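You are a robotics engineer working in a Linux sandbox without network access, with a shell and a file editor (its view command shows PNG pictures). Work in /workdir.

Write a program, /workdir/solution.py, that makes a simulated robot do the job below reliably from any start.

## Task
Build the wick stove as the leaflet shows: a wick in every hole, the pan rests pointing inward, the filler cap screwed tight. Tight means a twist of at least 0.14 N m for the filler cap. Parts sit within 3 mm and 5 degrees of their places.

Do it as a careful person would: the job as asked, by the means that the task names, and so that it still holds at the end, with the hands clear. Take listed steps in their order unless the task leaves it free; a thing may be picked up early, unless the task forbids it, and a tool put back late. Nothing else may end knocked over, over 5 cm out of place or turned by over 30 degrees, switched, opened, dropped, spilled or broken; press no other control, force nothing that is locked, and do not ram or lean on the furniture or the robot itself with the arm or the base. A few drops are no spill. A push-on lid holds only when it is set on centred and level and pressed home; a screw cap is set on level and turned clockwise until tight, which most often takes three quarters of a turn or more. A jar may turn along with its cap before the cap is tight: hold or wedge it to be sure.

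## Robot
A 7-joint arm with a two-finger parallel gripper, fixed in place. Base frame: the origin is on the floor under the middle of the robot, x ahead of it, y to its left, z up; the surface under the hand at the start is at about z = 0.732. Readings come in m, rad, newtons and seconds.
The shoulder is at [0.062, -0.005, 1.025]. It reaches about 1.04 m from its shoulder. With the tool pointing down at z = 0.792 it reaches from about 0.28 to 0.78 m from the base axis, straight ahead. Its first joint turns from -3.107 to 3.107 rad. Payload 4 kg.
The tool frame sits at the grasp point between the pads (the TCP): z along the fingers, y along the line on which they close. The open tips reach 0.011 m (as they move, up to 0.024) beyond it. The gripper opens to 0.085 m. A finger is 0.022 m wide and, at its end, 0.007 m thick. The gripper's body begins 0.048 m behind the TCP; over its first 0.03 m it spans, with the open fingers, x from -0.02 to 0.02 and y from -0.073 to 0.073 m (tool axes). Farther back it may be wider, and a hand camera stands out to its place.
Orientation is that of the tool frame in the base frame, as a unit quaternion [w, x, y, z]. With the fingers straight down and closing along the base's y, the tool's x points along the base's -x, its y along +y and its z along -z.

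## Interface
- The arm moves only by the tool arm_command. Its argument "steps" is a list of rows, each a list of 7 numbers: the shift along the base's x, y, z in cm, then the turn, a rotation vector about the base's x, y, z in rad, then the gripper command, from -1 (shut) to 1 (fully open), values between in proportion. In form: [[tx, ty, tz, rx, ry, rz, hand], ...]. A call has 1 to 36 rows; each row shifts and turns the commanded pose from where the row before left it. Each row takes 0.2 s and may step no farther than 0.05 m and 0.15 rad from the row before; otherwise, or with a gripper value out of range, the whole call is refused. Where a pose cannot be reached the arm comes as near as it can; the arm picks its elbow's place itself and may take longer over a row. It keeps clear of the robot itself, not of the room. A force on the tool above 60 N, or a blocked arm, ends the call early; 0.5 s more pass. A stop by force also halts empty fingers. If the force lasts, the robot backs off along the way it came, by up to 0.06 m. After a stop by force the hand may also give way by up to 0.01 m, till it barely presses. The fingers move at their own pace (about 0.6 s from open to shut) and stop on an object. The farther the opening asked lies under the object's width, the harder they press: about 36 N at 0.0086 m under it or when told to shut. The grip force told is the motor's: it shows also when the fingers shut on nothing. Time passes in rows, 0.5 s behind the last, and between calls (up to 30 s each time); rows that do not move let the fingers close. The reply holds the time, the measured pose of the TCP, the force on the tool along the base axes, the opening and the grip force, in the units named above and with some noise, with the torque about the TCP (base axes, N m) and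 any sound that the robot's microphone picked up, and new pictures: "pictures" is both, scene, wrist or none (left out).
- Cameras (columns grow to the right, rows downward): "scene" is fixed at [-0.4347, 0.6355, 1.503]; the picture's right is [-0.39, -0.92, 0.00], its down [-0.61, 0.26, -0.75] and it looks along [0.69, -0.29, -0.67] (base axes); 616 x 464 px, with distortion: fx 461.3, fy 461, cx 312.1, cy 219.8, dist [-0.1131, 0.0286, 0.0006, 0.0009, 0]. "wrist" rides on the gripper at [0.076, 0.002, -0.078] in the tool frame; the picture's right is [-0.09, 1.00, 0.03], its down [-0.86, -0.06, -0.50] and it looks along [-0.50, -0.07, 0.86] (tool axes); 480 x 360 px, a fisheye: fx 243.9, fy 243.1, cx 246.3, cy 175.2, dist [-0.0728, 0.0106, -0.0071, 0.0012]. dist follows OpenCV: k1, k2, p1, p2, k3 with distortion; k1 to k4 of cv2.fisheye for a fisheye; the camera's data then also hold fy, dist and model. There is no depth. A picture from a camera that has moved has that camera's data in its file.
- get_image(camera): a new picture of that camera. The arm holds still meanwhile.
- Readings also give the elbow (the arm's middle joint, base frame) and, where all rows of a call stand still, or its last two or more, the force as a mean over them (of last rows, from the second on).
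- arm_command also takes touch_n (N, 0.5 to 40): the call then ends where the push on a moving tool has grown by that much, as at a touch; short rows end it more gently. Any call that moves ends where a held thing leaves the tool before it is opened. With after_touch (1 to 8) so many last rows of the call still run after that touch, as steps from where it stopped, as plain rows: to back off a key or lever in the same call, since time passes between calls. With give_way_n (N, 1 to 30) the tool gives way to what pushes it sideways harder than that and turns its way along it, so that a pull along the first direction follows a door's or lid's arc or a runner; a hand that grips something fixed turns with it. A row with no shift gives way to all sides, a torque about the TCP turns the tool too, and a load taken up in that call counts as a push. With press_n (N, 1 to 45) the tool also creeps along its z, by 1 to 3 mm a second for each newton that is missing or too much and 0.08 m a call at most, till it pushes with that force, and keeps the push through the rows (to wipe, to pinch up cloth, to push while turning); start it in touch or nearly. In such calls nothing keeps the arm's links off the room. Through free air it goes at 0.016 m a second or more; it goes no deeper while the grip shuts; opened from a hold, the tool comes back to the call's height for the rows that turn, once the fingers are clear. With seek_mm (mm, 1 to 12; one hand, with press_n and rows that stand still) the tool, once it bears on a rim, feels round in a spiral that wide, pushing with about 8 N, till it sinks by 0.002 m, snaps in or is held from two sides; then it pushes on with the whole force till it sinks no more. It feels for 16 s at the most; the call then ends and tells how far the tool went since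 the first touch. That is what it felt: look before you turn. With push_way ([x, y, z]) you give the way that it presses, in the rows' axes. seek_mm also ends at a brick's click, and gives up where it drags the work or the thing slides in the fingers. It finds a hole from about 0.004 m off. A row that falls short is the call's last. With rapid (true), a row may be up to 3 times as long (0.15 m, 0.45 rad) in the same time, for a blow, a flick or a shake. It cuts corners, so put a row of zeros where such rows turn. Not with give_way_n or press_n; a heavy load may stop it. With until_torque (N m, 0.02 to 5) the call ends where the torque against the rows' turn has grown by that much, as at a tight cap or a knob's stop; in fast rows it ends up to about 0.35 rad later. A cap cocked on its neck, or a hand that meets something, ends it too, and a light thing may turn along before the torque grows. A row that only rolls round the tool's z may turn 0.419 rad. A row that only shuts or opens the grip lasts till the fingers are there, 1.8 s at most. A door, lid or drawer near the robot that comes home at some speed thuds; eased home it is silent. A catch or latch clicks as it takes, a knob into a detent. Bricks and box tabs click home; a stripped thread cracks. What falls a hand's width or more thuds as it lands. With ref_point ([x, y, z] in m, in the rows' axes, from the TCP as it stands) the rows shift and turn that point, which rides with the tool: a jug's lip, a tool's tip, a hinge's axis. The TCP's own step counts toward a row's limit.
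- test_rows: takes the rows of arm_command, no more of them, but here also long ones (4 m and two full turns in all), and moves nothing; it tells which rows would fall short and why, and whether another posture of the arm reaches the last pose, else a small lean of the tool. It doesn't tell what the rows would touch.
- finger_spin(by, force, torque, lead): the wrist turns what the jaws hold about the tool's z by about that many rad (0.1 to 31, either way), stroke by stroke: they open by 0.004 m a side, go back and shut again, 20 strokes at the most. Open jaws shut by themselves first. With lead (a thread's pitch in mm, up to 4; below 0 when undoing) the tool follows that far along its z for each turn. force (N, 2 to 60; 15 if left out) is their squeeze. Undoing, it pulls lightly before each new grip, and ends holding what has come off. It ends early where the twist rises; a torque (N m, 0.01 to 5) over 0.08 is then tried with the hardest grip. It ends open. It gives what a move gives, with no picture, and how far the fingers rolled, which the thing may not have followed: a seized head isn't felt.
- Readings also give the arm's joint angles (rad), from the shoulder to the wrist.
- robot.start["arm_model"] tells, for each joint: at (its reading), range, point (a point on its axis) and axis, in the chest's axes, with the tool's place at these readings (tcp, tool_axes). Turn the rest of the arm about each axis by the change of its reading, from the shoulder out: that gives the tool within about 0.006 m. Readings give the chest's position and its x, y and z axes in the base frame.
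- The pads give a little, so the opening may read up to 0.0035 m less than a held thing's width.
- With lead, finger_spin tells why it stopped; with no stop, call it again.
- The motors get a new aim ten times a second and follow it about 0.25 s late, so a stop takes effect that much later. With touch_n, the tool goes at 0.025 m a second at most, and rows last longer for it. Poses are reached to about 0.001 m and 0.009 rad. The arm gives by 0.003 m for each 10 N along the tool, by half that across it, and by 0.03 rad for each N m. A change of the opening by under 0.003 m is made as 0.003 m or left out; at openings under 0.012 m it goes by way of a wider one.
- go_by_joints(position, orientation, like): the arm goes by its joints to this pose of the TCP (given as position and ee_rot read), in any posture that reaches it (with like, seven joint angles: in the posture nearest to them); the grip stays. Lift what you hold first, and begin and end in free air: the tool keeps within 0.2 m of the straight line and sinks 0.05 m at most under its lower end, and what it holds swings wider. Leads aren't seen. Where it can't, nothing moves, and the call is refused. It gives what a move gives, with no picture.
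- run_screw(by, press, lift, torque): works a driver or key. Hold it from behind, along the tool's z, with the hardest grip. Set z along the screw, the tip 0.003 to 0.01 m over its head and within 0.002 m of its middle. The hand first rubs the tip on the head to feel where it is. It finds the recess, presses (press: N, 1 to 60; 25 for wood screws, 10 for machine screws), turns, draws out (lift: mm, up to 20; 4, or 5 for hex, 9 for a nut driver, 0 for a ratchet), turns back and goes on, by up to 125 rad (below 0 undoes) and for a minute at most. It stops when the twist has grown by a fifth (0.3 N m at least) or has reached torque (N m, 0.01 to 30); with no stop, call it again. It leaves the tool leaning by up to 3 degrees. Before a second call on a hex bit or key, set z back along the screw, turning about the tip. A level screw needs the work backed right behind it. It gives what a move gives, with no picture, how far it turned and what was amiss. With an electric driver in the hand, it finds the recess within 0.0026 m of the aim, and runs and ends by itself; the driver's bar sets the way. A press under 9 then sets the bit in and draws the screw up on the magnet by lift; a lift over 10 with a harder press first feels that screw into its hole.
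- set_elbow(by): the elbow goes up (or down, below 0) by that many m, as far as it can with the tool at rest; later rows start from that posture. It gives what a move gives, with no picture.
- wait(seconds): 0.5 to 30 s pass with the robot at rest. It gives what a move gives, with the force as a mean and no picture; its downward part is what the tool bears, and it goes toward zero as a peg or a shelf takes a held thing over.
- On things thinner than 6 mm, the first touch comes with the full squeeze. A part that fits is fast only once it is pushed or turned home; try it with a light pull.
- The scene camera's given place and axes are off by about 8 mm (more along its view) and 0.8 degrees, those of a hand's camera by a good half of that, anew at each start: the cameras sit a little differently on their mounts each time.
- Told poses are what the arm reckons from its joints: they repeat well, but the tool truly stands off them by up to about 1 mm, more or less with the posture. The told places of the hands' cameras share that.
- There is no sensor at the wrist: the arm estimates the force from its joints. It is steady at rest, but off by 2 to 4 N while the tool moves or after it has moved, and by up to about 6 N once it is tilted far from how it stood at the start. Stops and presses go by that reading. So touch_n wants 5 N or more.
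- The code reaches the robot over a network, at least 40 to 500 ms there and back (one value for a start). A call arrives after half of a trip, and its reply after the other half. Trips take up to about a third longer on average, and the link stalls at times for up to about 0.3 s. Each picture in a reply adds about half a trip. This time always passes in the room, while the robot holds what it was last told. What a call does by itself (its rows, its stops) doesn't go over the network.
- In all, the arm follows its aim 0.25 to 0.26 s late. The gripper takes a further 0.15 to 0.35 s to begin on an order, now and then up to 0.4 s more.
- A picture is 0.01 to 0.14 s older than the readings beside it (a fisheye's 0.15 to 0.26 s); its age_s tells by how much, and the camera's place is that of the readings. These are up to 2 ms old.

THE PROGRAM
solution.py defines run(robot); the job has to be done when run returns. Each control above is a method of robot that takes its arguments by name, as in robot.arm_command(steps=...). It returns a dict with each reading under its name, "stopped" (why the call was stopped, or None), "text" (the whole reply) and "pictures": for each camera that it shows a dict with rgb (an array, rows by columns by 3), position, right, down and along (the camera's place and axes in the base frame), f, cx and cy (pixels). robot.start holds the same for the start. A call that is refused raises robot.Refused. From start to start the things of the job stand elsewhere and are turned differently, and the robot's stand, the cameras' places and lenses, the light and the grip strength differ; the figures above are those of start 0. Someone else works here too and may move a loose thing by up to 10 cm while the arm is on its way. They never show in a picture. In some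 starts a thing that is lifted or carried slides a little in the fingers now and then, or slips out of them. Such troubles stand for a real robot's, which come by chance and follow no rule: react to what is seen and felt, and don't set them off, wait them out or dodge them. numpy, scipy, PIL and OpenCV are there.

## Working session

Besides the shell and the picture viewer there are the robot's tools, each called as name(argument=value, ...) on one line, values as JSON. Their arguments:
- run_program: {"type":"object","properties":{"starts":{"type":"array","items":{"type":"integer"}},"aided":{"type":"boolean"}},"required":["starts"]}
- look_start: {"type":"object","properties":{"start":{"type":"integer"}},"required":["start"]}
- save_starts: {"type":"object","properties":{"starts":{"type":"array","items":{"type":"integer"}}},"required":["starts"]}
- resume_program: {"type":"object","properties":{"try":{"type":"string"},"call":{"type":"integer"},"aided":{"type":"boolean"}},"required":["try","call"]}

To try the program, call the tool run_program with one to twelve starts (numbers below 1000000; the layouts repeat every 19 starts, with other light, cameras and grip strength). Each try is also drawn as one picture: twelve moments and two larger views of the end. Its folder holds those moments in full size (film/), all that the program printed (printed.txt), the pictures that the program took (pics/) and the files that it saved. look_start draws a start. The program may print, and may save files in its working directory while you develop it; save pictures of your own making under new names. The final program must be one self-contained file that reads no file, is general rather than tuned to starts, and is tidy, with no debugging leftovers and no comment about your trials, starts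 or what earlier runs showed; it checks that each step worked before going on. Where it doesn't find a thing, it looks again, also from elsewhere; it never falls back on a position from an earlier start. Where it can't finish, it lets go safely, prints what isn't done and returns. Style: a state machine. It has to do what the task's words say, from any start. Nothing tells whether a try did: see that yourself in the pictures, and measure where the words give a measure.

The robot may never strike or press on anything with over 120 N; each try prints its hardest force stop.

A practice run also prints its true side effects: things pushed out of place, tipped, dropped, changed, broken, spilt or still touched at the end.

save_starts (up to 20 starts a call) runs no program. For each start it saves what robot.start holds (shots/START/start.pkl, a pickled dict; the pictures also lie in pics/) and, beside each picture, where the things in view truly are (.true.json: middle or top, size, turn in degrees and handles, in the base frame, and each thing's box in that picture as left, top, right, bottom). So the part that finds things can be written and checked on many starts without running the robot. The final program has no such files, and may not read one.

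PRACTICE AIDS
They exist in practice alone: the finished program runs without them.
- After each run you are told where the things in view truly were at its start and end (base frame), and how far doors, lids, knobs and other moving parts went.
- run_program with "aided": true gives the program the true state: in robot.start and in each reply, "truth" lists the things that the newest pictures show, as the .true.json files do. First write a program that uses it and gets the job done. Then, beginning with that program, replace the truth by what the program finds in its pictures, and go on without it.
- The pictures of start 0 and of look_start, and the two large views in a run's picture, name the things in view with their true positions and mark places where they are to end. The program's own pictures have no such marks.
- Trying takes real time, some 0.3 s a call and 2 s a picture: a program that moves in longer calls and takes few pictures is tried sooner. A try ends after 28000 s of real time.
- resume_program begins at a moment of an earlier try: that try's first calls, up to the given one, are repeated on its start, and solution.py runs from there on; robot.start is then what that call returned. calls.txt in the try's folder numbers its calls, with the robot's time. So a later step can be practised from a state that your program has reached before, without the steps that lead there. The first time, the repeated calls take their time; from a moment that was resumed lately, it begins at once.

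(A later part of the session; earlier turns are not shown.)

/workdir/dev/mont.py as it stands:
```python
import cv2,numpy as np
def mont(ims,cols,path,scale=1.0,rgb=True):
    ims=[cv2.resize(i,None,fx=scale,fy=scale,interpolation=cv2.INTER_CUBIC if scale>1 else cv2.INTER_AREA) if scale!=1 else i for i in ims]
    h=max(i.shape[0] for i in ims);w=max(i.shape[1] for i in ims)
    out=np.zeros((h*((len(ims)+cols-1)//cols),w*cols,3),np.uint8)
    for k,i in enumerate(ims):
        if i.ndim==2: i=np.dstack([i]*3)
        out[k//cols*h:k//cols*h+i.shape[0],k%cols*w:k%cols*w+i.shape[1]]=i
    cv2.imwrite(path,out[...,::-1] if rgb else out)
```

```bash
cd /workdir; cat src/g_job.py
```

```text
# ---------------------------------------------------------------- the job

class State(Enum):
    CALIBRATE = auto()
    SURVEY = auto()
    SEARCH = auto()
    EXAMINE = auto()
    CHOOSE = auto()
    NUDGE = auto()
    LOCATE = auto()
    PICK = auto()
    CARRY = auto()
    SIGHT = auto()
    SEAT = auto()
    RELEASE = auto()
    INSPECT = auto()
    STRAIGHTEN = auto()
    TIGHTEN = auto()
    RECOVER = auto()
    FINISH = auto()
    DONE = auto()


class Job:
    """The state machine: each state is a method that returns the next state."""

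    PATIENCE = 16            # setbacks with one part before the job is given up

    def __init__(self, robot):
        self.robot, self.arm = robot, Arm(robot)
        self.bench = None
        self.steps = leaflet()
        self.area = None     # the piece of the bench that the work took up at first
        self.outset = []     # the pictures of the first survey
        self.overview = []   # those of the last survey
        self.suspects = []   # where a part that is missing may be
        self.part = None     # the thing to be fitted next
        self.stroke = None   # how it is pushed, if it cannot be taken where it is
        self.grip = None     # how it is taken
        self.spin = None     # its turn where it is taken, later its turn on the seat
        self.held = None     # its pose in the tool frame, while it is held
        self.looks = 0       # how often its seat is still to be looked at, should it go missing
        self.setbacks = 0    # since the last part was fitted
        self.straightened = 0
        self.tight = False

    def run(self):
        state = State.CALIBRATE
        while state is not State.DONE:
            try:
                state = getattr(self, state.name.lower())()
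            except (Trouble, self.robot.Refused) as trouble:
                print(f"{self.step.name if self.steps else 'stove'}, {state.name.lower()}: {trouble}")
                self.setbacks += 1
                if state is State.FINISH:
                    state = State.DONE
                else:
                    state = State.RECOVER if self.setbacks < self.PATIENCE + 3 else State.FINISH
        left = [step.name for step in self.steps if step.final]
        print("Not done: " + ", ".join(left) if left else "The stove is built.")

    @property
    def step(self):
        return self.steps[0]

    @property
    def seat_pose(self):
        return self.bench.tank.pose @ self.step.seat

    # ------------------------------------------------------------ moving and looking

    def go(self, goal):
        """Takes the tool to goal, as low as the things on the way allow."""
        arm = self.arm
        points = hand_points(round(arm.gap, 3))[::2]
        arm.pivot = np.zeros(3)
        if self.held:
            points = np.vstack([points, self.held.apply(self.step.kind.points)])
            arm.pivot = self.held.p
        things = self.bench.things() if self.bench else []
        far = level_distance(goal.p, arm.pose.p) > 0.12 or goal.R[:, 2] @ arm.pose.R[:, 2] < 0.85
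        if far:
            arm.unwind()
        if far and not self.held:
            arm.raise_elbow()
        floor = (self.bench.level if self.bench else BENCH_GUESS) + (0.12 if far else 0.02)
        for height in min(goal.p[2], arm.pose.p[2]) + np.arange(0, 0.4, 0.02):
            route = arm.route(goal, height)
            swept = (pose.apply(points) for pose in route[1][::-2])
            if all(p[:, 2].min() > floor and clearances(p, things).min(initial=1) > 0.02 for p in swept):
                break
        arm.follow(route)

    def look(self, target, distance, yaw, pitch=0.0):
        """A picture of target from so far beyond the TCP; from farther where there is no room, or others' things may stand."""
        arm, points = self.arm, hand_points(round(self.arm.opening, 3))
        distance += np.clip(-1.5 * self.area.depth(target), 0, 0.2)
        for more in np.arange(0, 0.2, 0.02):
            pose = arm.view(target, np.array([0.015, 0, distance + more]), arm.allowed(target, yaw), pitch)
            if clearances(pose.apply(points), self.bench.things()).min() > 0.015 and arm.stretch(pose) > FOLD:
                break
        self.go(pose)
        return arm.shoot()

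    def overlook(self, azimuth, radius, level):
        """A picture of the bench from high above a place, given by its direction and distance from the shoulder."""
        place = at_height(self.arm.shoulder + radius * heading(azimuth), level + 0.30)
        self.go(self.arm.within_reach(Pose(place, pointing_down(azimuth + np.pi / 2, -8 * DEG)), place))
        return self.arm.shoot()

    def measure_tank(self, shots, others=()):
        """Brings the tank's pose up to date. Tells whether the pictures show it near where it was."""
        tank = self.bench.tank
        match = Match(TANK, tank.pose, shots, self.bench.things()[1:] + list(others))
        if match.weight < 20:
            return False
        pose, score = match.best(freedom(0.0015, yaw=0.01), caution=1 / match.weight)
        note("tank", pose, score, match.weight)
        if score > 0.4:
            tank.pose = pose
        return score > 0.4

    def find_tank(self):
        """Makes sure of the tank from above, and finds it anew if it has been moved."""
        tank, was = self.bench.tank, self.bench.tank.pose

        def view(side):
            return self.look(tank.middle, 0.27 + 0.1 * bool(self.held), self.arm.azimuth(tank.middle) + side * DEG)

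        for side in (90, -90, 150):
            shot = view(side)
            if self.measure_tank([shot]):
                if level_distance(tank.pose.p, was.p) < 0.003:
                    tank.pose = was
                return
            for _, rim in find(TANK_RIM, [shot], was.p, 0.1, 1)[:1]:
                tank.pose = upright(rim.pose.p, was.yaw)
                shots = [view(side), view(side + 180)]
                tank.pose = face_neck(shots, tank.pose, 1 * DEG)
                if self.measure_tank(shots):
                    return
            tank.pose = was
        raise Trouble("the tank is not to be seen")

    # ------------------------------------------------------------ getting to know the bench

    def glimpse_tank(self):
        """Roughly where the tank's top is: by the fixed camera, or else by the hand's."""
        around = at_height(self.arm.shoulder, BENCH_GUESS + BODY[1])
        spot = spot_tank(Shot(self.robot.get_image(camera="scene")["pictures"]["scene"]), around, 0.9)
        if spot is not None and self.setbacks % 3 < 2:
            return spot
        first = self.arm.azimuth(self.robot.start["position"])
        for azimuth in np.clip(first + np.array([0, -25, 25, -50, 50]) * DEG, -110 * DEG, 110 * DEG):
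            spot = spot_tank(self.overlook(azimuth, 0.55, BENCH_GUESS + 0.02), around + 0.55 * heading(azimuth), 0.25)
            if spot is not None:
                return spot
        raise Trouble("the tank is not to be seen")

    def calibrate(self):
        """Finds the tank, and by its holes the bench's height and the error of the camera's mount."""
        arm, spot = self.arm, self.glimpse_tank()
        azimuth, tank, mount, shots, sightings, miss = arm.azimuth(spot), None, np.zeros(6), [], [], 1.0
        way = -DEG if self.setbacks % 2 == 0 else DEG
        for side, aim, pitch, roll in [(30, (0.03, 0, 0.22), 0, 0), (60, (0.01, 0, 0.13), 0, 0),
                                       (110, (0.04, 0, 0.14), -25, 0), (150, (0.03, 0.06, 0.13), 0, 0),
                                       (195, (0.03, 0, 0.15), 20, 0), (240, (0.03, -0.06, 0.13), 0, 0),
                                       (280, (0.03, 0, 0.15), 0, -22), (320, (0.06, 0, 0.13), 0, 0)]:
            self.go(arm.view(spot + UP * 0.02, np.array(aim), azimuth + side * way, pitch * DEG, roll * DEG))
            shot = arm.shoot().correct(mount)
            shots.append(shot)
            if tank is None:
                spot = spot_tank(shot, spot, 0.13)
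                tank = spot is not None and match_holes(shot, upright(spot - UP * BODY[1]), 0.02)
            here = tank and match_holes(shot, tank, 0.015)
            if not here:
                raise Trouble("the tank's holes are not to be seen")
            seen = hole_sightings(shot, here)
            if seen:
                sightings.append((shot, seen))
            if len(sightings) > 1:
                mount, tank, miss = fit_mount(sightings, tank, mount)
        if len(sightings) < 5 or miss > 0.4:
            raise Trouble("the views of the tank do not agree")
        burner = tank.apply(circle(0.055, SEAT[1], 36))
        grey = np.median(np.vstack([shot.correct(mount).colours(burner)[0] for shot in shots]), 0)
        arm.mount, arm.white = mount, grey / grey.mean()
        for shot in shots:
            shot.rgb /= arm.white
        tank = face_neck(shots, tank, 45 * DEG)
        self.bench = Bench(tank)
        note("cal", tank, miss)
        self.setbacks = 0
        return State.SURVEY

    def survey(self):
        """Goes over the whole bench, from new places after a setback, and lists what stands on it."""
        bench = self.bench
        wanted = Counter(step.kind for step in self.steps)
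        self.arm.grip(FULL_GAP)
        if self.overview:
            self.find_tank()
            wanted = Counter(thing.kind for thing in bench.loose if not bench.is_stray(thing))
        wanted[BOTTLE] = 4
        middle = self.arm.azimuth(bench.tank.pose.p) + (0, 7, -7)[self.setbacks % 3] * DEG
        radii = (0.40, 0.60) if self.setbacks % 4 < 2 else (0.33, 0.66)
        shots = [self.overlook(middle + side * DEG, radii[0], bench.level) for side in (40, 20, 0, -20, -40)]
        shots += [self.overlook(middle + side * DEG, radii[1], bench.level) for side in range(-45, 46, 15)]
        self.outset, self.overview, bench.loose = self.outset or shots, shots, []
        for kind, least in LEAST_RATING.items():
            found = find(kind, shots, bench.tank.pose.p, 0.6, wanted[kind] + 3, bench.things()) if wanted[kind] else []
            for rating, thing in found:
                if len(bench.waiting(kind)) < wanted[kind] and rating > least and bench.is_free(thing):
                    note("survey " + kind.name, thing.pose, rating, kind=kind)
                    bench.loose.append(thing)
            if kind in RACKS:
                bench.place_rack(kind, complete=len(bench.waiting(kind)) == sum(step.kind is kind for step in leaflet()))
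        self.area = self.area or bench.area()
        return State.SEARCH

    def promise(self, rating, thing):
        """How likely thing is to be the missing part: less so far from the work, or if it lay there before the work began."""
        bench = self.bench
        if bench.is_known(thing) or not 0.25 < level_distance(thing.middle, self.arm.shoulder) < 0.95:
            return 0.0
        if bench.homes and bench.is_stray(thing):
            before = refine(thing.kind, [thing.pose], self.outset, partial(Match, thing.kind), [freedom(0.001, 0.001, 0.02)])
            rating -= max(before[0][0] - 0.6 * rating, 0)
        return rating / LEAST_RATING[thing.kind] + min(self.area.depth(thing.middle) + 0.1, 0)

    def search(self):
        """Where a part is missing, lists the places at which the survey's pictures may show it."""
        bench, kind = self.bench, self.step.kind
        guesses = [bench.seated(step).pose for step in self.steps if step.kind is kind]
        if len(bench.waiting(kind)) >= len(guesses):
            return State.CHOOSE
        guesses += [thing.pose for _, thing in find(kind, self.overview, bench.tank.pose.p, 0.6, len(guesses))[:15]]
        found = fit_fallen(kind, guesses + fallen_guesses(kind, self.overview, bench), self.overview, bench)
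        found = best_of([(self.promise(rating, thing), thing) for rating, thing in found[:40]], 4 + self.setbacks // 2)
        note("search", found[0][1].pose if found else bench.tank.pose, *(rating for rating, _ in found[:5]), kind=kind)
        self.suspects = [thing for promise, thing in found if promise > 0.5]
        return State.EXAMINE

    def examine(self):
        """Looks from four sides at the next place where the part may be."""
        arm, bench, kind = self.arm, self.bench, self.step.kind
        if not self.suspects:
            return State.CHOOSE
        suspect, arm.opening = self.suspects.pop(0), FULL_GAP
        distance, pitch = 0.10 + 0.7 * kind.size, (10 if kind in DISCS else -8) * DEG
        with bench.assuming(suspect):
            shots = [self.look(suspect.middle, distance, arm.azimuth(suspect.middle) + side * DEG, pitch)
                     for side in (45, 135, 225, 315)]
        rating, thing = fit_closely(suspect, shots, bench)
        note("examine", thing.pose, rating, thing.middle[2] * 1000 - bench.level * 1000, kind=kind)
        if rating < SURE_RATING[kind]:
            seats = [step for step in self.steps if step.kind is kind and bench.seated(step).is_about(suspect)]
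            thing = fit_seated(seats[0], shots, bench) if seats else None
        if thing and not bench.is_known(thing):
            bench.loose.append(bench.laid_flat(squared(thing)))
            self.suspects = []
        return State.EXAMINE

    # ------------------------------------------------------------ taking a part

    def planner(self, part=None):
        return Planner(self.arm, self.bench, part or self.part, slack=bool(self.held))

    def put_aside(self, places, cost, limit=np.inf):
        """Puts in a step that sets the part down for a new grip, if one costs less than limit."""
        costs = [cost(place) for place in places]
        if min(costs, default=np.inf) < limit:
            self.steps.insert(0, places[np.argmin(costs)])
            note("stage", self.seat_pose, min(costs), *self.step.seat.p, self.step.seat.tilt / DEG)

    def choose(self):
        """Picks out the part for the next step: a stray one first, and of the pan rests the one that is hardest to fit."""
        if not self.steps or self.setbacks >= self.PATIENCE:
            return State.FINISH
        bench, kind = self.bench, self.step.kind
        parts = sorted(bench.waiting(kind), key=lambda part: level_distance(part.pose.p, self.arm.shoulder))
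        if not parts:
            raise Trouble("no such part is to be seen")
        if kind is REST or any(map(bench.is_stray, parts)):
            costs = np.array([[min(planner.plan(planner.part, step)[0], 99) for step in self.steps if step.kind is kind]
                              for planner in map(self.planner, parts)])
            first, seat = max(zip(*linear_sum_assignment(costs)), key=lambda pair: (bench.is_stray(parts[pair[0]]), costs[pair]))
            self.steps.insert(0, self.steps.pop(seat))
            parts.insert(0, parts.pop(first))
        for planner in map(self.planner, parts):
            self.part, direct = planner.part, planner.plan(planner.part, self.step)[0]
            places = planner.places_aside(self.steps) if direct == np.inf or not self.part.pose.stands else []
< truncated lines 293-358 >
..., step=0.008)
            raise Trouble("the fingers met something on the way in")
        arm.settle(stance, 0.0007)
        spare = stance.apply(hand_points(grip.opening))[:, 2].min() - self.bench.level
        if spare < 0.002:    # only a touch tells the bench's height well enough for so low a grip
            arm.line(stance.shifted(-UP * 0.006), step=0.001, touch_n=6)
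            stance = stance.raised_to(arm.pose.p[2] + spare)
        arm.grip(0.0)
        self.held = grip.pose.inverse().shifted(-stance.local(arm.pose.p) * [1, 0, 1])
        self.check_grip()
        self.bench.misses.pop()

    def pick(self):
        bench, part = self.bench, self.part
        self.take_hold()
        bench.loose.remove(part)
        if not bench.is_stray(part):
            bench.homes.append(Thing(part.kind, upright(part.pose.p, part.pose.yaw)))
        self.arm.line((part.pose @ self.spin @ self.grip.pose).shifted(UP * LIFT), step=0.008)
        self.check_grip()
        return State.CARRY

    @property
    def holding(self):
        return self.held is not None and max(0.6 * self.grip.width - 0.001, 0.001) < self.arm.gap < self.grip.width + 0.005

    @property
    def by_edges(self):
        """Whether a pan rest is held by its narrow sides, where it swings easily."""
        return self.step.kind is REST and self.grip.width > 0.01

    def check_grip(self):
        if not self.holding:
            raise Trouble("the part is not in the fingers")

    def let_slide(self, by):
        """Takes note that the part hangs so much lower in the fingers."""
        self.held = self.held.shifted(-by * self.arm.pose.R[2])

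    def track(self, shot):
        """Checks the grip, and follows an upright, round part where the picture shows that it has slid or swung."""
        self.check_grip()
        tool, kind, pose = self.arm.pose, self.step.kind, self.arm.pose @ self.held
        note("track", pose, kind=kind)
        if kind is REST or not pose.stands:
            return
        contact, axis = pose.apply(self.grip.contact), tool.R[:, 1]

        def fit(slide, swing):
            guess = Pose(contact - UP * slide, turn(axis * swing)) @ pose.shifted(-contact)
            free = np.vstack([freedom(0.0005, 0.0007, 0.006), np.r_[0, 0, 0, 0.03 * bool(swing) * axis]])
            match = Match(kind, guess, [shot], self.bench.things(), held=True)
            return match.best(free, contact, rounds=4, count=64, caution=0.005)[::-1]

        slides = [fit(slide, 0) for slide in np.arange(0, 0.025, 0.002)]
        still, (sliding, slid) = slides[0][0], best_of(slides)[0]
        swinging, swung = best_of([fit(0, swing * DEG) for swing in (-24, -16, -10, -5, 5, 10, 16, 24)])[0]
        slide = pose.p[2] - slid.p[2]
        if swinging > max(still + 0.06, sliding + 0.03):
            self.held = tool.inverse() @ swung
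            note("slid round", swung, swinging - still, kind=kind)
        elif slide > 0.003 and sliding > still + 5 * slide:
            self.let_slide(slide - 0.001)
            note("slid", slid, sliding - still, kind=kind)

    # ------------------------------------------------------------ fitting a part

    def over_seat(self, height):
        """The tool's pose that holds the part so far above its seat."""
        return (self.seat_pose @ self.spin @ self.held.inverse()).shifted(UP * height)

    def above_seat(self):
        return (self.arm.pose @ self.held).p[2] - self.seat_pose.p[2]

    def delivery(self, step):
        """The cost of setting the part that is held on this step's seat, and its turn there."""
        grip = replace(self.grip, pose=self.held.inverse())
        return self.planner().best_stance(self.bench.seated(step), grip, grip.width + 0.002, step.hover)

    def approach(self):
        """Goes to above the seat, the last of the way gently."""
        cost, self.spin = self.delivery(self.step)
        if cost == np.inf:
            raise Trouble("the hand cannot get at the seat")
        self.go(self.over_seat(self.step.hover + 0.02))
        self.arm.line(self.over_seat(self.step.hover), step=0.005, touch_n=7)

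    def carry(self):
        """Brings the part over its seat, and looks at both until they are in line."""
        arm, step = self.arm, self.step
        self.approach()
        doubtful = step.on_tank
        for _ in range(5):
            shot = arm.shoot()
            self.track(shot)
            if step.on_tank and not self.measure_tank([shot], [Thing(step.kind, arm.pose @ self.held)]) and doubtful:
                self.find_tank()
                self.approach()
                doubtful = False
            elif arm.pose.near(self.over_seat(step.hover), 0.003, 0.02):
                return State.SIGHT if self.by_edges and step.seat.stands else State.SEAT
            else:
                self.approach()
        raise Trouble("the part does not line up with its seat")

    def sight(self):
        """Finds how a pan rest hangs that is held by its edges, from pictures of its foot clear of the dark socket."""
        arm, seat, matches = self.arm, self.seat_pose, []
        ahead = -np.sign(seat.R[:, 1] @ arm.pose.R[:, 0])
        for offset in ([-0.04, 0, 0.012], [0, 0.015 * ahead, 0.012]):
            self.go(self.over_seat(self.step.hover).shifted(seat.R @ offset))
            shot = arm.shoot()
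            matches.append(Match(REST, arm.pose @ self.held, [shot], held=True, top=0.045))
        self.check_grip()
        pose, offsets = arm.pose @ self.held, level_grid(np.zeros(3), 0.015, 0.0003).reshape(-1, 3) * [0.2, 1, 0]
        scores = sum(match.rate(mover(offsets @ match.pose.R.T)) for match in matches) - 10 * np.abs(offsets[:, 1])
        swing = np.cross(offsets[scores.argmax()], self.grip.contact) / (self.grip.contact @ self.grip.contact)
        note("sight", pose, *(1000 * offsets[scores.argmax()])[:2], scores.max() / 2, kind=REST)
        self.held = self.held @ Pose(self.grip.contact, turn(swing)) @ Pose(-self.grip.contact)
        self.go(self.over_seat(self.step.hover + 0.012))
        return State.SEAT

    def peck(self, offset):
        """Lifts the part off, and lowers it so far beside its seat until it touches."""
        arm = self.arm
        arm.line(arm.pose.shifted(UP * 0.003))
        arm.settle(self.over_seat(self.above_seat()).shifted(offset))
        if not arm.line(self.over_seat(-0.01).shifted(offset), step=0.002, touch_n=6):
            raise Trouble("the part meets nothing where its seat should be")
        note("touch", self.arm.pose, *(1000 * self.seat_pose.local((arm.pose @ self.held).p))[::-1])

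    def has_entered(self):
        """Whether the part has got past the rim of its seat; one that seems not to may only have slid."""
        self.check_grip()
        if self.above_seat() > 0.003 and self.step.kind is not REST:
            self.track(self.arm.shoot())
        elif self.above_seat() > self.step.entry + 0.0025:
            self.let_slide(self.above_seat() - self.step.entry)
            raise Trouble("the part has slid in the fingers")
        if not self.arm.pose.near(self.over_seat(0), np.inf, 4 * DEG):
            raise Trouble("the part has swung in the fingers")
        return self.above_seat() <= max(0.55 * self.step.entry, self.step.entry - 0.006, 0.003)

    def feel_for_seat(self):
        """Pecks, each time where the seat is most likely to be, then feels in spirals. Tells whether the part went in."""
        pecks, spirals, play = 14, [0], 0.0006 if self.step.kind is REST else 0.0011
        if self.step.kind is REST:
            pecks, spirals = (30, []) if self.by_edges else (8, [0, 0.006, -0.005])
        offsets = level_grid(np.zeros(3), 0.004, 0.0002)
        odds = np.exp(-np.linalg.norm(offsets, axis=-1) / 0.0012)
        for _ in range(pecks):
            self.peck(offsets[peaks(blur(odds, 2), 1, 1)[0]])
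            if not self.step.entry or self.has_entered():
                return True
            odds *= 1 - np.exp(-(level_distance(offsets, (self.arm.pose @ self.held).p - self.seat_pose.p) / play) ** 2)
        for inward in spirals:
            self.peck(inward * self.seat_pose.R[:, 0])
            self.arm.rest(4, press_n=10, seek_mm=5, push_way=[0, 0, -1])
            note("seek", self.arm.pose, self.above_seat() * 1000)
            if self.has_entered():
                return True
        return False

    def seat(self):
        """Lowers the part into its seat and presses it home."""
        self.arm.line(self.over_seat(self.step.entry + 0.002), step=0.005, touch_n=6)
        if not self.feel_for_seat():
            raise Trouble("the part does not go in")
        if self.step.final and self.step.kind is not CAP:
            self.arm.rest(5, press_n=12, push_way=[0, 0, -1])
            note("press", self.arm.pose, self.above_seat() * 1000)
        return State.RELEASE

    def release(self):
        arm, step = self.arm, self.step
        if step.kind is not CAP and step.final:
            arm.line(arm.pose.shifted(UP * 0.002))
        away = (arm.pose @ self.held).R @ self.grip.away
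        arm.grip(self.grip.release)
        self.held, arm.pivot = None, np.zeros(3)
        arm.line(arm.pose.shifted(away), step=0.008)
        if step.final:
            self.looks = 2
            return State.INSPECT
        self.suspects = [self.bench.seated(self.steps.pop(0))]
        self.setbacks += 1
        return State.EXAMINE

    def inspect(self):
        """Looks from two sides whether the part sits in its place."""
        arm, bench, step = self.arm, self.bench, self.step
        self.looks -= 1
        arm.opening = max(arm.opening, 0.06)
        part, yaw = bench.seated(step), yaw_of(arm.pose.R)
        side = (80 if arm.twist(arm.pose) < 70 * DEG else -80) * DEG
        with bench.assuming(part):
            shots = [self.look(part.pose.apply(UP * step.kind.height), 0.10, yaw + angle) for angle in (0, side)]
            if not self.measure_tank(shots):
                self.find_tank()
        part = fit_seated(step, shots, bench)
        if part is None:
            raise Trouble("the part is not to be seen in its place")
        if step.kind is CAP and not self.tight:
            return State.TIGHTEN
        if step.kind is REST and part.pose.tilt > 1.7 * DEG and self.straightened < 2:
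            self.part = part
            return State.STRAIGHTEN
        bench.fitted.append(self.steps.pop(0))
        self.setbacks, self.looks, self.straightened, bench.misses = 0, 0, 0, []
        return State.CHOOSE

    def straighten(self):
        """Sets upright a pan rest that leans as far as the play of its socket lets it."""
        self.straightened += 1
        _, grip, self.spin = self.planner().plan(self.part, self.step)
        if grip is None:
            return State.INSPECT
        self.grip = grip
        self.stand_by()
        self.take_hold()
        self.arm.settle(self.over_seat(-0.001), 0.0007)
        return State.RELEASE

    def sector(self, place):
        """Where the hand has most room to turn above place: the yaw to begin at, and how far it may go clockwise."""
        yaws = self.arm.azimuth(place) - np.arange(30, 335, 5) * DEG
        points, things = hand_points(0.045), self.bench.things()[1:]
        gaps = np.array([clearances(Pose(place, pointing_down(yaw)).apply(points), things).min() for yaw in yaws])
        options = [(min(gaps[i:i + n + 1].min(), 0.025) * n ** 0.5 - 0.002 * abs(wrap(yaws[i] - yaw_of(self.arm.pose.R))), i, n)
                   for n in (3, 6, 9, 12, 16, 20, 24) for i in range(len(yaws) - n)]
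        _, i, n = max(options)
        return yaws[i], n * 5 * DEG

    def tighten(self):
        """Screws the cap down in strokes, within the sector where the hand has room, until the twist is there."""
        arm, step, grip = self.arm, self.step, grips(CAP)[0].pose
        yaw, stroke = self.sector((self.seat_pose @ grip).p - UP * 0.009)
        note("stroke", arm.pose, stroke / DEG)

        def stance():
            return Pose((self.seat_pose @ grip).p, pointing_down(yaw))

        arm.opening, self.looks, turned = grips(CAP)[0].opening, self.PATIENCE, 0.0
        self.go(stance().shifted(UP * 0.025))
        if arm.line(stance(), step=0.008, touch_n=8):
            raise Trouble("the fingers met something on the way down")
        while turned < 30:
            arm.settle(stance(), 0.0007)
            reply = arm.take(self.robot.finger_spin(by=stroke, force=20, torque=CAP_TWIST, lead=1000 * LEAD))
            arm.opening, rolled = arm.gap, abs(reply["fingers rolled"])
            turned += rolled
            step.seat = step.seat.raised_to(max(step.seat.p[2] - LEAD * rolled / (2 * np.pi), CAP_DOWN))
            if reply["stopped"]:
                break
            back = (yaw - yaw_of(arm.pose.R) + 0.3) % (2 * np.pi) - 0.3
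            arm.send([[0, 0, 0, 0, 0, back / 6]] * 6)
        note("tight", arm.pose, turned, step.seat.p[2] * 1000)
        if "torque asked" not in (reply["stopped"] or ""):
            raise Trouble("the cap is not tight")
        self.tight, step.seat = True, step.seat.raised_to(CAP_DOWN)
        arm.line(arm.pose.shifted(UP * 0.02), step=0.008)
        return State.INSPECT

    # ------------------------------------------------------------ after a trouble, and at the end

    def recover(self):
        """Gets the hand clear, and takes the step up again at the state that suits."""
        arm = self.arm
        arm.rest(2)
        if self.holding:
            arm.line(arm.pose.shifted(UP * np.clip(self.step.hover - self.above_seat(), 0.01, 0.09)), step=0.008)
            arm.unwind()
            if not self.step.final or self.setbacks % 3 == 0 or self.setbacks > self.PATIENCE:
                self.steps = [step for step in self.steps if step.final]
                self.put_aside(self.planner().places_aside(self.steps), lambda place: self.delivery(place)[0])
            return State.CARRY
        if self.held:
            arm.grip(max(self.grip.release, arm.gap + 0.008))
        self.held, arm.pivot = None, np.zeros(3)
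        arm.line(arm.within_reach(arm.pose.shifted(UP * 0.04)), step=0.008)
        arm.unwind()
        if self.setbacks >= self.PATIENCE:
            return State.FINISH
        if self.bench is None:
            return State.CALIBRATE
        if self.looks > 0:
            return State.INSPECT
        if self.suspects:
            return State.EXAMINE
        self.steps = [step for step in self.steps if step.final]
        return State.SURVEY

    def finish(self):
        """Sets down what may still be held, and takes the hand away."""
        arm = self.arm
        if self.holding:
            arm.line(arm.pose.raised_to(self.bench.level), step=0.01, touch_n=6)
            arm.grip(self.grip.release)
        self.held = None
        self.go(arm.pose.raised_to(ALOFT))
        return State.DONE


def run(robot):
    Job(robot).run()
```

```bash
cd /workdir; cat dev/t74.py; cat dev/t73.py; cat dev/util.py; cat dev/ed.py; ls dev/ex | wc -l; ls dev/ex | head -100 | tr '\n' ' '
```

```text
from t13 import *
def dots(rgb):
    g=np.log(blur(rgb.mean(-1),0.5)+0.1)
    xx,xy,yy=(cv2.Sobel(g,-1,a,2-a)/4 for a in (2,1,0))
    pit=(xx+yy)/2-np.hypot((xx-yy)/2,xy)
    return pit
ims=[]
for f in ('s_034_start11_132','s_034_start4_129','s_034_start6_101','s_029_start1_113','e_034_start6_129','e_034_start13_168'):
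    k,ok,r,S,b,T=loadex(f'ex/{f}.pkl');c=np.array(T['centre']) if f[0]=='s' else S[0].things[-1].middle
    col=[]
    for s in nearest_shots(S,c,2):
        col.append(crop(s,[],c,w=60,k=2));keep=s.rgb
        s.rgb=np.repeat(np.clip(dots(blur(s.rgb,0.7)/s.grey_level)*8000,0,255)[...,None],3,-1);col.append(crop(s,[],c,w=60,k=2));s.rgb=keep
    ims.append(np.vstack(col[:3]))
cv2.imwrite('/tmp/n.png',np.hstack(ims)[...,::-1])
from t13 import *
rows=[];C={}
for a in sys.argv[1:]:
    d,i=a.split(':');i=int(i);d='../runs/'+d
    L=loadlog('',only=d+f'/log{(i-3)//110 or ""}.pkl');o=(i-3)//110*110
    if i-o>=110: L+=loadlog('',only=d+f'/log{i//110}.pkl')
    S=L[i-o-3:i-o+1];del L;s=S[-1];b=Bench(s.things[0].pose);b.loose=s.things[1:-1]
    r,t=fit_closely(s.things[-1],S,b);print(a,round(r,2),t.middle-b.tank.pose.p,round(t.pose.tilt/DEG))
    rows.append(np.hstack([crop(s,[(t.kind,t.pose)],t.middle,w=90,k=1,others=b.things()) for s in S]))
rows+=[rows[0]*0]*(len(rows)%2)
cv2.imwrite('/tmp/n.png',np.vstack([np.hstack(rows[k:k+2]) for k in range(0,len(rows),2)])[...,::-1])
import sys,pickle,json,glob,time
sys.path.insert(0,'/workdir');sys.path.insert(0,'/workdir/dev')
import numpy as np, cv2
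np.set_printoptions(precision=4,suppress=True,linewidth=160,legacy='1.25')
from mont import mont
import importlib.util
def lib(parts):
    src=''.join(open(f).read() for p in parts for f in sorted(glob.glob(f'/workdir/src/{p}_*.py')))
    open('/tmp/lib_dev.py','w').write(src)
    g={'__name__':'lib'};exec(compile(src,'/tmp/lib_dev.py','exec'),g);return g
globals().update({k:v for k,v in lib('abcdefg').items() if not k.startswith('__')})
def loadrun(d):
    start,log=pickle.load(open(d+'/log.pkl','rb'))
    shots=[]
    for r in log:
        s=Shot(r['pictures']['wrist'],tool_pose(r),r['finger_gap']);s.tag=r['tag'];s.r=r
        if 'mount' in r: s.correct(r['mount'])
        shots.append(s)
    return start,shots
def truth(n):
    T={}
    for f in ('scene','wrist'):
        for t in json.load(open(f'/workdir/shots/{n}/pics/000_{f}.true.json'))['things']:
            L=T.setdefault(t['name'],[])
            if not any(x['centre']==t['centre'] for x in L): L.append(t)
    return T
def img(s): return np.clip(s.rgb,0,255).astype(np.uint8)
def draw(im,s,kind,pose,others=(),col=(255,0,255),k=1,off=(0,0)):
    P,_=kind.outline(pose,s.camera.p);P=P[in_sight(pose.apply(P),s.camera.p,others)]
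    for u,v in (s.project(pose.apply(P))-off+0.5)*k-0.5: cv2.circle(im,(int(round(u*16)),int(round(v*16))),12 if k>1 else 6,col,-1,cv2.LINE_AA,4)
    return im
def crop(s,things,centre,w=60,k=4,others=(),h=None):
    h=h or w
    u,v=s.project(centre).round().astype(int);M=np.array([[k,0,-(u-w-0.5)*k-0.5],[0,k,-(v-h-0.5)*k-0.5]],float)
    im=cv2.warpAffine(img(s),M,(2*w*k,2*h*k),flags=cv2.INTER_CUBIC)
    for (kind,pose),col in zip(things,[(255,0,255),(0,255,255),(0,255,0)]*9): draw(im,s,kind,pose,others,col,k,(u-w,v-h))
    return im
def survey(d):
    start,shots=loadrun(d);mount,p,yaw=pickle.load(open(d+'/cal.pkl','rb'))
    for s in shots: s.correct(mount)
    tank=upright(p,yaw)
    white=np.median(np.concatenate([s.colours(tank.apply(circle(0.055,0.062,36)))[0] for s in shots[:8]]),0);white/=white.mean()
    for s in shots: s.rgb/=white
    return shots,upright(p,yaw),truth(int(d.split('start')[1])%19)
def true_pose(t,kind,z0=None):
    c=np.array(t['centre'])
    if kind.name=='pan rest':
        R=turn(UP*(t['yaw']+180)*DEG)@turn([0,t['tilt']*DEG,0]);return Pose(c-R@[0.0215,0,0.0715],R)
    return upright(at_height(c,t['foot_top_z'][0]),(t['yaw']-90)*DEG if kind.name=='tank' else 0)
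NAMES={'stove tank':TANK,'stove wick':WICK,'wide flame sleeve':WIDE,'narrow flame sleeve':NARROW,'wind shield':SHIELD,'flame spreader':SPREADER,'pan rest':REST,'filler cap':CAP}
def loadlog(d,only=None):
    log=sum((pickle.load(open(f,'rb'))[1] for f in ([only] if only else sorted(glob.glob(d+'/log*.pkl'))[:3])),[]);out=[]
    for r in log:
        pic=dict(r['pictures']['wrist']);pic['rgb']=cv2.imdecode(pic['rgb'],1)
        s=Shot(pic,tool_pose(r),r['finger_gap'],r['white']).correct(r['mount']);s.r=r;s.tag=r['tag'];s.step=r['step']
        s.held=Pose(*r['held']) if r['held'] else None
        s.things=[Thing(KINDS[n],Pose(*p)) for n,p in r['things']]
        s.kind=next((k for k in KINDS.values() if s.step.startswith(k.name)),None)
        out.append(s)
    return out
KINDS={k.name:k for k in (TANK,CAP,WICK,WIDE,NARROW,SHIELD,SPREADER,REST,BOTTLE,*RACKS.values())};KINDS["rack"]=Kind("rack",[Ring(0.04,0,0.03)],0.04,0.03)
TN={v:k for k,v in NAMES.items()}
def held_truth(s):
    T=[t for t in s.r.get('truth',[]) if t['name']==TN[s.kind]]
    if not T: return None
    return min(T,key=lambda t:np.linalg.norm(t['centre']-s.tool.apply([0,0,0.03])))
def loadex(f):
    nm,ok,r,log=pickle.load(open(f,'rb'));pickle.dump((None,log),open(f'/tmp/_ex{__import__("os").getpid()}.pkl','wb'));S=loadlog('',only=f'/tmp/_ex{__import__("os").getpid()}.pkl')
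    s=S[-1];b=Bench(s.things[0].pose);b.loose=s.things[1:-1] if '/e_' in f else s.things[1:]
    T=[t for x in S for t in x.r['truth'] if t['name']==TN[KINDS[nm]]]
    return KINDS[nm],ok,r,S,b,(T[0] if T else None)
def sub(f,a,b):
    f='/workdir/src/'+f;s=open(f).read();assert s.count(a)==1,(f,s.count(a),a);open(f,'w').write(s.replace(a,b))
def between(f,a,b,new):
    f='/workdir/src/'+f;s=open(f).read();i=s.index(a);j=s.index(b,i) if b else len(s);open(f,'w').write(s[:i]+new+s[j:])
104
e_029_start1_129.pkl e_029_start1_146.pkl e_029_start1_152.pkl e_029_start1_174.pkl e_029_start1_196.pkl e_029_start1_94.pkl e_029_start2_143.pkl e_029_start2_169.pkl e_029_start2_191.pkl e_029_start5_136.pkl e_029_start5_162.pkl e_029_start7_112.pkl e_029_start7_134.pkl e_029_start7_90.pkl e_034_start10_112.pkl e_034_start10_135.pkl e_034_start10_185.pkl e_034_start10_202.pkl e_034_start10_76.pkl e_034_start10_94.pkl e_034_start11_114.pkl e_034_start11_140.pkl e_034_start11_144.pkl e_034_start11_148.pkl e_034_start11_166.pkl e_034_start11_170.pkl e_034_start11_78.pkl e_034_start11_96.pkl e_034_start13_113.pkl e_034_start13_135.pkl e_034_start13_139.pkl e_034_start13_164.pkl e_034_start13_168.pkl e_034_start13_185.pkl e_034_start13_189.pkl e_034_start13_77.pkl e_034_start13_95.pkl e_034_start16_110.pkl e_034_start16_168.pkl e_034_start16_172.pkl e_034_start16_190.pkl e_034_start16_194.pkl e_034_start16_212.pkl e_034_start16_216.pkl e_034_start16_220.pkl e_034_start16_76.pkl e_034_start16_93.pkl e_034_start4_111.pkl e_034_start4_145.pkl e_034_start4_162.pkl e_034_start4_179.pkl e_034_start4_196.pkl e_034_start4_75.pkl e_034_start4_93.pkl e_034_start6_105.pkl e_034_start6_111.pkl e_034_start6_129.pkl e_034_start6_237.pkl e_034_start6_258.pkl e_034_start6_281.pkl e_034_start6_299.pkl e_034_start6_317.pkl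 e_034_start6_325.pkl e_034_start6_429.pkl e_034_start6_83.pkl s_029_start1_113.pkl s_029_start1_142.pkl s_029_start1_170.pkl s_029_start1_192.pkl s_029_start1_90.pkl s_029_start2_139.pkl s_029_start2_165.pkl s_029_start2_187.pkl s_029_start5_132.pkl s_029_start5_158.pkl s_029_start7_108.pkl s_029_start7_130.pkl s_029_start7_86.pkl s_034_start10_131.pkl s_034_start10_148.pkl s_034_start10_72.pkl s_034_start10_90.pkl s_034_start11_132.pkl s_034_start11_162.pkl s_034_start11_74.pkl s_034_start11_92.pkl s_034_start13_131.pkl s_034_start13_160.pkl s_034_start13_73.pkl s_034_start13_91.pkl s_034_start16_164.pkl s_034_start16_186.pkl s_034_start16_72.pkl s_034_start16_89.pkl s_034_start4_129.pkl s_034_start4_158.pkl s_034_start4_71.pkl s_034_start4_89.pkl s_034_start6_101.pkl s_034_start6_125.pkl 
```

```bash
cd /workdir; sed -n 290,360p src/g_job.py; cat src/c_shape.py
```

```text
        for planner in map(self.planner, parts):
            self.part, direct = planner.part, planner.plan(planner.part, self.step)[0]
            places = planner.places_aside(self.steps) if direct == np.inf or not self.part.pose.stands else []
            self.put_aside(places, partial(planner.detour, self.part, self.step, []), direct)
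            if direct == np.inf and self.step.final:
                self.put_aside(places, partial(planner.detour, self.part, self.step, places))
            if direct < np.inf or not self.step.final:
                return State.LOCATE
            stuck = not (self.part.pose.stands and kind.sunk) and all(planner.plan(self.part, place)[0] == np.inf for place in places)
            self.stroke = stuck and planner.nudge()
            if self.stroke:
                return State.NUDGE
        raise Trouble("the hand cannot get at the part")

    def nudge(self):
        """Pushes a part that the fingers cannot get round into the open."""
        arm, (start, end) = self.arm, self.stroke
        note("nudge", start, *(end.p - start.p), 180 - start.tilt / DEG)
        self.bench.misses.append(start)
        arm.grip(0.0)
        self.go(arm.within_reach(start.shifted(UP * 0.05), start.p))
        if arm.line(start, step=0.005, touch_n=8) and not arm.pose.near(start, 0.003, 0.03):
            raise Trouble("the fingers met something on the way down")
        arm.settle(start, 0.0007)
        arm.line(end, step=0.005, touch_n=8)
        arm.line(arm.pose.shifted(0.1 * (start.p - end.p)))
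        arm.line(arm.pose.shifted(UP * LIFT), step=0.008)
        self.bench.loose.remove(self.part)
        self.setbacks += 1
        return State.SURVEY

    def stand_by(self):
        """Goes to a little above the place from which the fingers come round the part."""
        pose = self.part.pose @ self.spin
        stance, away = pose @ self.grip.pose, pose.R @ self.grip.away
        self.go(self.arm.within_reach(stance.shifted(at_height(1.3 * away, max(0.055, away[2]))), stance.p))

    def locate(self):
        """Looks at the part from close by, last from right above the grip."""
        arm, bench, part = self.arm, self.bench, self.part
        _, self.grip, self.spin = self.planner().plan(part, self.step)
        tool, shots = part.pose @ self.spin @ self.grip.pose, []
        note("plan", tool, _, 180 - self.grip.pose.tilt / DEG, 180 - tool.tilt / DEG, self.grip.width * 1000)
        arm.opening = max(self.grip.opening, 0.05)
        free = freedom(0.002, yaw=0.0 if part.pose.stands else 0.02)
        if part.kind is REST and part.pose.stands:
            shots.append(self.look(part.pose.apply([0.01, 0, 0.10]), 0.13, yaw_of(tool.R) + 60 * DEG))
            free = freedom(0.002, 0.0005, 0.015, 0.03)
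        self.stand_by()
        shots.append(arm.shoot())
        pose, score = Match(part.kind, part.pose, shots, bench.things(without=part)).best(free, rounds=12)
        note("locate", pose, score, tint_of(part.kind, pose, shots), kind=part.kind)
        if score * tint_of(part.kind, pose, shots) < (0.2 if bench.is_stray(part) else 0.27):
            bench.loose.remove(part)
            raise Trouble("the part is not where it was")
        part.pose = pose
        return State.PICK

    def take_hold(self):
        """Brings the open fingers round the part and shuts them."""
        arm, part, grip = self.arm, self.part, self.grip
        stance, before = part.pose @ self.spin @ grip.pose, part.pose @ self.spin @ grip.before
        self.bench.misses.append(stance)
        arm.opening = grip.opening
        if arm.line(before, step=0.008, touch_n=12):
            raise Trouble("the fingers met something on the way down")
        arm.settle(before, 0.001)
        if arm.line(stance, step=0.005, touch_n=8) and not arm.pose.near(stance, 0.002, 0.03):
            arm.line(before, step=0.008)
            raise Trouble("the fingers met something on the way in")
        arm.settle(stance, 0.0007)
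# ---------------------------------------------------------------- shapes

def strokes(a, b, spacing=0.004):
    """Points along the line from a to b, each with the line's direction."""
    a, b = np.asarray(a, float), np.asarray(b, float)
    length = np.linalg.norm(b - a)
    count = int(np.clip(length / spacing, 2, 16))
    points = a + (b - a) * ((np.arange(count) + 0.5) / count)[:, None]
    return np.hstack([points, np.tile((b - a) / length, (count, 1))])


class Ring:
    """An upright tube, a cylinder where it has no inner radius, or a mere circle where it has no height."""

    def __init__(self, outer, bottom, top, inner=0.0, at=(0, 0, 0), rims=None):
        self.outer, self.bottom, self.top, self.inner, self.at = outer, bottom, top, inner, np.array(at)
        self.rims = rims or {(r, z) for r in (outer, inner) for z in (bottom, top) if r}

    def distance(self, points):
        r = np.hypot(points[..., 0] - self.at[0], points[..., 1] - self.at[1])
        across = np.maximum(r - self.outer, self.inner - r) if self.inner else r - self.outer
        along = np.maximum(points[..., 2] - self.top, self.bottom - points[..., 2])
        return np.where((across > 0) & (along > 0), np.hypot(across, along), np.maximum(across, along))

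    def edges(self, eye):
        rows = []
        for radius, z in self.rims:
            angles = np.linspace(0, 2 * np.pi, int(np.clip(radius / 0.0007, 12, 56)), endpoint=False)
            rows.append(np.hstack([self.at + radius * heading(angles) + UP * z, heading(angles + np.pi / 2)]))
        away = level_distance(eye, self.at)
        if self.top - self.bottom > 0.005 and away > 1.3 * self.outer + 0.1 * abs(eye[2] - self.top):
            for side in (-1, 1):
                flank = self.at + self.outer * heading(bearing(eye - self.at) + side * np.arccos(self.outer / away))
                rows.append(strokes(flank + UP * self.bottom, flank + UP * self.top))
        return np.vstack(rows)


class Tube(Ring):
    """A thin wall with a rolled bead at either end."""

    def __init__(self, radius, height, bead):
        super().__init__(radius + 0.0002, bead, height - bead, radius - 0.002)
        self.radius, self.bead, self.rims = radius, bead, [(radius, self.bottom), (radius, self.top)]

    def edges(self, eye):
        rows = super().edges(eye)
        rims, flanks = rows[rows[:, 5] == 0], rows[rows[:, 5] != 0]
        aside = np.cross(rims[:, 3:], eye - rims[:, :3])
        aside = np.hstack([self.bead * aside / np.linalg.norm(aside, axis=1, keepdims=True), 0 * aside])
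        return np.vstack([rims + aside, rims - aside, flanks])


class Slab:
    """A dark, flat piece: convex corners (x, z), counterclockwise, and a thickness along y."""

    def __init__(self, corners, thickness, yaw=0.0):
        self.corners, self.half, self.axes = np.array(corners), thickness / 2, turn(UP * yaw)
        sides = np.roll(self.corners, -1, 0) - self.corners
        self.normals = sides[:, ::-1] * [1, -1] / np.linalg.norm(sides, axis=1, keepdims=True)
        self.offsets = (self.normals * self.corners).sum(1)

    def distance(self, points):
        points = points @ self.axes
        return np.maximum((points[..., ::2] @ self.normals.T - self.offsets).max(-1), np.abs(points[..., 1]) - self.half)

    def edges(self, eye):
        front, back = (np.insert(self.corners, 1, y, 1) @ self.axes.T for y in (-self.half, self.half))
        pairs = [*zip(front, np.roll(front, 1, 0)), *zip(back, np.roll(back, 1, 0)), *zip(front, back)]
        return np.vstack([strokes(a, b) for a, b in pairs])


class Thing:
    """Something on the bench: its kind and where it is."""

    def __init__(self, kind, pose):
        self.kind, self.pose = kind, pose

    def distance(self, points):
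        return self.kind.distance(self.pose.local(points))

    @property
    def middle(self):
        return self.pose.apply(UP * self.kind.height / 2)

    def is_about(self, other):
        """Whether the two are of one kind and at about one place."""
        return other.kind is self.kind and np.linalg.norm(self.middle - other.middle) < 0.4 * self.kind.size


class Kind:
    """A kind of thing: its pieces, its size, and tints: pairs of a colour test and spots that should pass it.

    Where it waits in a rack, foot is the height of its lower end, and sunk is how deep it stands in the rack.
    Turned over about the height of its waist, it looks much the same.
    """

    def __init__(self, name, pieces, radius, height, tints=(), foot=0.0, sunk=0.0, waist=None):
        self.name, self.pieces, self.radius, self.height = name, pieces, radius, height
        self.tints, self.foot, self.sunk = tints, foot, sunk
        self.size = np.hypot(radius, height / 2)
        self.flip = Pose(UP * (2 * waist if waist else height), turn([0, np.pi, 0]))

    def distance(self, points):
        return np.min([piece.distance(points) for piece in self.pieces], 0)

    @cached_property
    def points(self):
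        """Points on its edges, in its own frame."""
        return np.unique(np.vstack([piece.edges(eye)[:, :3] for piece in self.pieces for eye in circle(1, 0, 3)]), axis=0)

    def outline(self, pose, eye):
        """The edges that the thing itself does not hide from eye: points and directions, in its own frame."""
        eye = pose.local(eye)
        rows = [piece.edges(eye) for piece in self.pieces]
        dark = np.concatenate([np.full(len(r), isinstance(piece, Slab)) for r, piece in zip(rows, self.pieces)])
        rows = np.vstack(rows)
        shown = np.ones(len(rows), bool)
        behind = sight_lines(rows[:, :3], eye, np.array([-0.001]))[:, 0]
        paths = sight_lines(rows[:, :3], eye)
        for piece in self.pieces:
            if isinstance(piece, Slab):
                shown &= ~dark | (piece.distance(behind) > -1e-5)
            if isinstance(piece, Slab) or piece.top > piece.bottom:
                shown[shown] = piece.distance(paths[shown]).min(1) > -2e-5
        return rows[shown, :3], rows[shown, 3:]


def sight_lines(points, eye, distances=np.arange(0.001, 0.16, 0.002)):
    rays = eye - points
    return points[:, None] + (rays / np.linalg.norm(rays, axis=1, keepdims=True))[:, None] * distances[:, None]


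def in_sight(points, eye, things):
    """Which of the points no thing hides from eye."""
    paths, shown = sight_lines(points, eye), np.ones(len(points), bool)
    for thing in things:
        near = shown & (np.linalg.norm(paths[:, ::8] - thing.middle, axis=-1).min(1) < thing.kind.size + 0.01)
        if near.any():
            shown[near] = thing.distance(paths[near]).min(1) > -0.0005
    return shown


def darkness(rgb):
    return np.clip((0.8 - rgb.mean(-1)) / 0.25, 0, 1) * (1 - greenness(100 * rgb))


def brassiness(rgb):
    return np.clip((0.72 - rgb[..., 2] / (rgb[..., :2].mean(-1) + 0.02)) / 0.2, 0, 1) * (rgb[..., 0] > 0.85 * rgb[..., 1])


def redness(rgb):
    return np.clip(((rgb[..., 0] - rgb[..., 1]) / (rgb[..., 0] + 0.05) - 0.15) / 0.2, 0, 1)


def paleness(rgb):
    return np.clip((rgb.min(-1) - 0.45) / 0.25, 0, 1) * np.clip((rgb.min(-1) / (rgb.max(-1) + 0.02) - 0.6) / 0.15, 0, 1)


def circle(radius, z, count=8):
    return radius * heading(np.arange(count) * 2 * np.pi / count) + UP * z


def box(x0, x1, z0, z1):
    return [(x0, z0), (x1, z0), (x1, z1), (x0, z1)]


TANK = Kind("tank", [
    Ring(0.114, 0, 0.0485, rims=[(0.114, 0.0485)]),
    Ring(0.0625, 0.050, 0.061, rims=[(0.0625, 0.061), (0.0645, 0.050)]),
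    Ring(0.0435, 0.061, 0.070, rims=[(0.0435, 0.070), (0.046, 0.062)]),
    Ring(0.0228, 0.070, 0.080, rims=[(0.0228, 0.080), (0.0252, 0.071)]),
    Ring(0.011, 0.050, NECK_TOP, at=FITTING_RING * heading(0.0), rims=[(0.011, NECK_TOP), (0.007, NECK_TOP)]),
    *(Ring(HOLE_RADIUS, PLATE[1], PLATE[1], at=place) for place in circle(HOLE_RING, 0)),
    *(Slab(box(FITTING_RING - 0.011, FITTING_RING + 0.011, 0.050, SOCKET_TOP), 0.011, a) for a in SOCKET_ANGLES)],
    0.114, 0.080)
TANK_RIM = Kind("tank", TANK.pieces[:1], 0.114, 0.050)
CAP = Kind("filler cap", [Ring(0.015, 0, 0.015, rims=[(0.0143, 0.016), (0.015, 0), (0.0115, 0)])],
           0.015, 0.016, [(brassiness, circle(0.008, 0.014))])
WICK = Kind("wick", [Ring(0.004, 0.0505, 0.058), Ring(0.0058, 0.028, 0.0505), Ring(0.004, 0, 0.028)],
            0.0058, 0.058, [(brassiness, circle(0.004, 0.036, 6)), (paleness, circle(0.001, 0.057, 3))],
            foot=0.006, sunk=0.028, waist=0.039)
WIDE = Kind("wide sleeve", [Tube(0.0473, 0.085, 0.0007)], 0.048, 0.085)
NARROW = Kind("narrow sleeve", [Tube(0.0268, 0.090, 0.0007)], 0.028, 0.090)
SHIELD = Kind("wind shield", [Tube(0.0667, 0.095, 0.0008)], 0.0675, 0.095, [(redness, circle(0.066, 0.05, 16))])
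SPREADER = Kind("flame spreader", [Ring(0.007, 0.011, 0.0245), Ring(0.030, 0.008, 0.011), Ring(0.025, 0, 0.008)],
                0.030, 0.025, [(darkness, circle(0.02, 0.011))], waist=0.0095)
REST_SPOTS = np.array([(0, 0, z) for z in np.linspace(0.04, 0.135, 8)] + [(x, 0, 0.139) for x in np.linspace(0.01, 0.047, 6)])
REST = Kind("pan rest", [Slab(box(-0.0075, 0.0075, 0, 0.143), 0.005),
                         Slab([(0.0075, 0.125), (0.0505, 0.135), (0.0505, 0.143), (0, 0.143), (0, 0.125)], 0.005)],
            0.051, 0.143, [(darkness, REST_SPOTS)], foot=0.0057, sunk=0.0253)
BOTTLE = Kind("bottle", [Ring(0.012, 0.085, 0.109, rims=[(0.012, 0.109)]), Ring(0.0195, 0, 0.085, rims=[(0.0195, 0)])],
              0.02, 0.109, [(brassiness, circle(0.007, 0.109))])
RACKS = {WICK: Kind("wick block", [Slab(box(-0.08, 0.08, 0, 0.034), 0.08)], 0.09, 0.034),
         REST: Kind("slotted block", [Slab(box(-0.08, 0.08, 0, 0.031), 0.09)], 0.092, 0.031)}
TUBES, DISCS = (WIDE, NARROW, SHIELD), (CAP, SPREADER)


# ---------------------------------------------------------------- matching shapes to pictures

def mover(shifts, spins=np.eye(3)[None], pivot=np.zeros(3)):
    """A function that moves points in many ways: turned about pivot by each of spins, and shifted."""
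    return lambda points: (points - pivot) @ spins.transpose(0, 2, 1) + (pivot + shifts).reshape(-1, 1, 3)


class Match:
    """Rates poses of a thing, close to a first guess, by how well its edges lie on those in the pictures."""

    def __init__(self, kind, pose, shots, others=(), held=False, most=1000, top=np.inf):
        self.kind, self.pose, self.views, share = kind, pose, [], 0.0
        self.bottom = (kind.sunk if pose.stands and not held else 0) - 0.001
        for shot in shots:
            if not shot.shows(pose.apply([circle(kind.radius, z) for z in (0, kind.height)])).any():
                continue
            points, along = kind.outline(pose, shot.camera.p)
            wanted = np.flatnonzero((points[:, 2] > self.bottom) & (points[:, 2] < top))
            chosen = wanted[np.linspace(0, len(wanted) - 1, min(len(wanted), most)).astype(int)]
            points, along = points[chosen], along[chosen]
            uv = shot.project(pose.apply(points))
            step = shot.project(pose.apply(points + 0.001 * along)) - uv
            length = np.linalg.norm(step, axis=-1)
            keep = shot.shows(pose.apply(points)) & in_sight(pose.apply(points), shot.camera.p, others)
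            if keep.sum() >= 8:
                share += keep.mean()
                x, y = (step / length[:, None])[keep].T
                self.views.append((shot, points[keep], np.stack([y * y, -2 * x * y, x * x], -1), length[keep] / length.max()))
        self.weight = sum(weights.sum() for *_, weights in self.views)
        self.trust = share / (share + 0.4)

    def rate(self, move):
        """Scores from 0 to 1, one for each way in which the guess is moved."""
        total = np.zeros(len(move(np.zeros((1, 3)))))
        for shot, points, across, weights in self.views:
            tensor = sample(shot.edges, shot.project(move(self.pose.apply(points))))
            strength = 2 * (tensor[..., :3] * across).sum(-1) - tensor[..., 0] - tensor[..., 2]
            total += np.sqrt(np.maximum(strength, 0)) @ weights
        return total / (self.weight + 1e-9)

    def best(self, freedom, pivot=None, rounds=8, count=120, caution=0.002):
        """The best pose and its score. Each row of freedom is a likely move: a shift and a rotation vector."""
        pivot = self.pose.apply(UP * self.kind.height) if pivot is None else pivot
        random = np.random.default_rng(0)
        mean, spread = np.zeros(len(freedom)), np.eye(len(freedom))
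        for _ in range(rounds):
            tries = np.vstack([mean, random.multivariate_normal(mean, spread, count)])
            moves = tries @ freedom
            scores = self.rate(mover(moves[:, :3], turn(moves[:, 3:]), pivot))
            order = np.argsort(caution * (tries ** 2).sum(1) - scores)
            mean, elite = tries[order[:3]].mean(0), tries[order[:count // 8]]
            spread = 0.8 * np.cov(elite.T) + 0.2 * spread
        move = moves[order[0]]
        R = turn(move[3:])
        return Pose(pivot + R @ (self.pose.p - pivot) + move[:3], R @ self.pose.R), scores[order[0]]


def freedom(level, height=0.0, lean=0.0, yaw=0.0):
    sizes = np.array([level, level, height, lean, lean, yaw])
    return np.diag(sizes)[sizes > 0]
```

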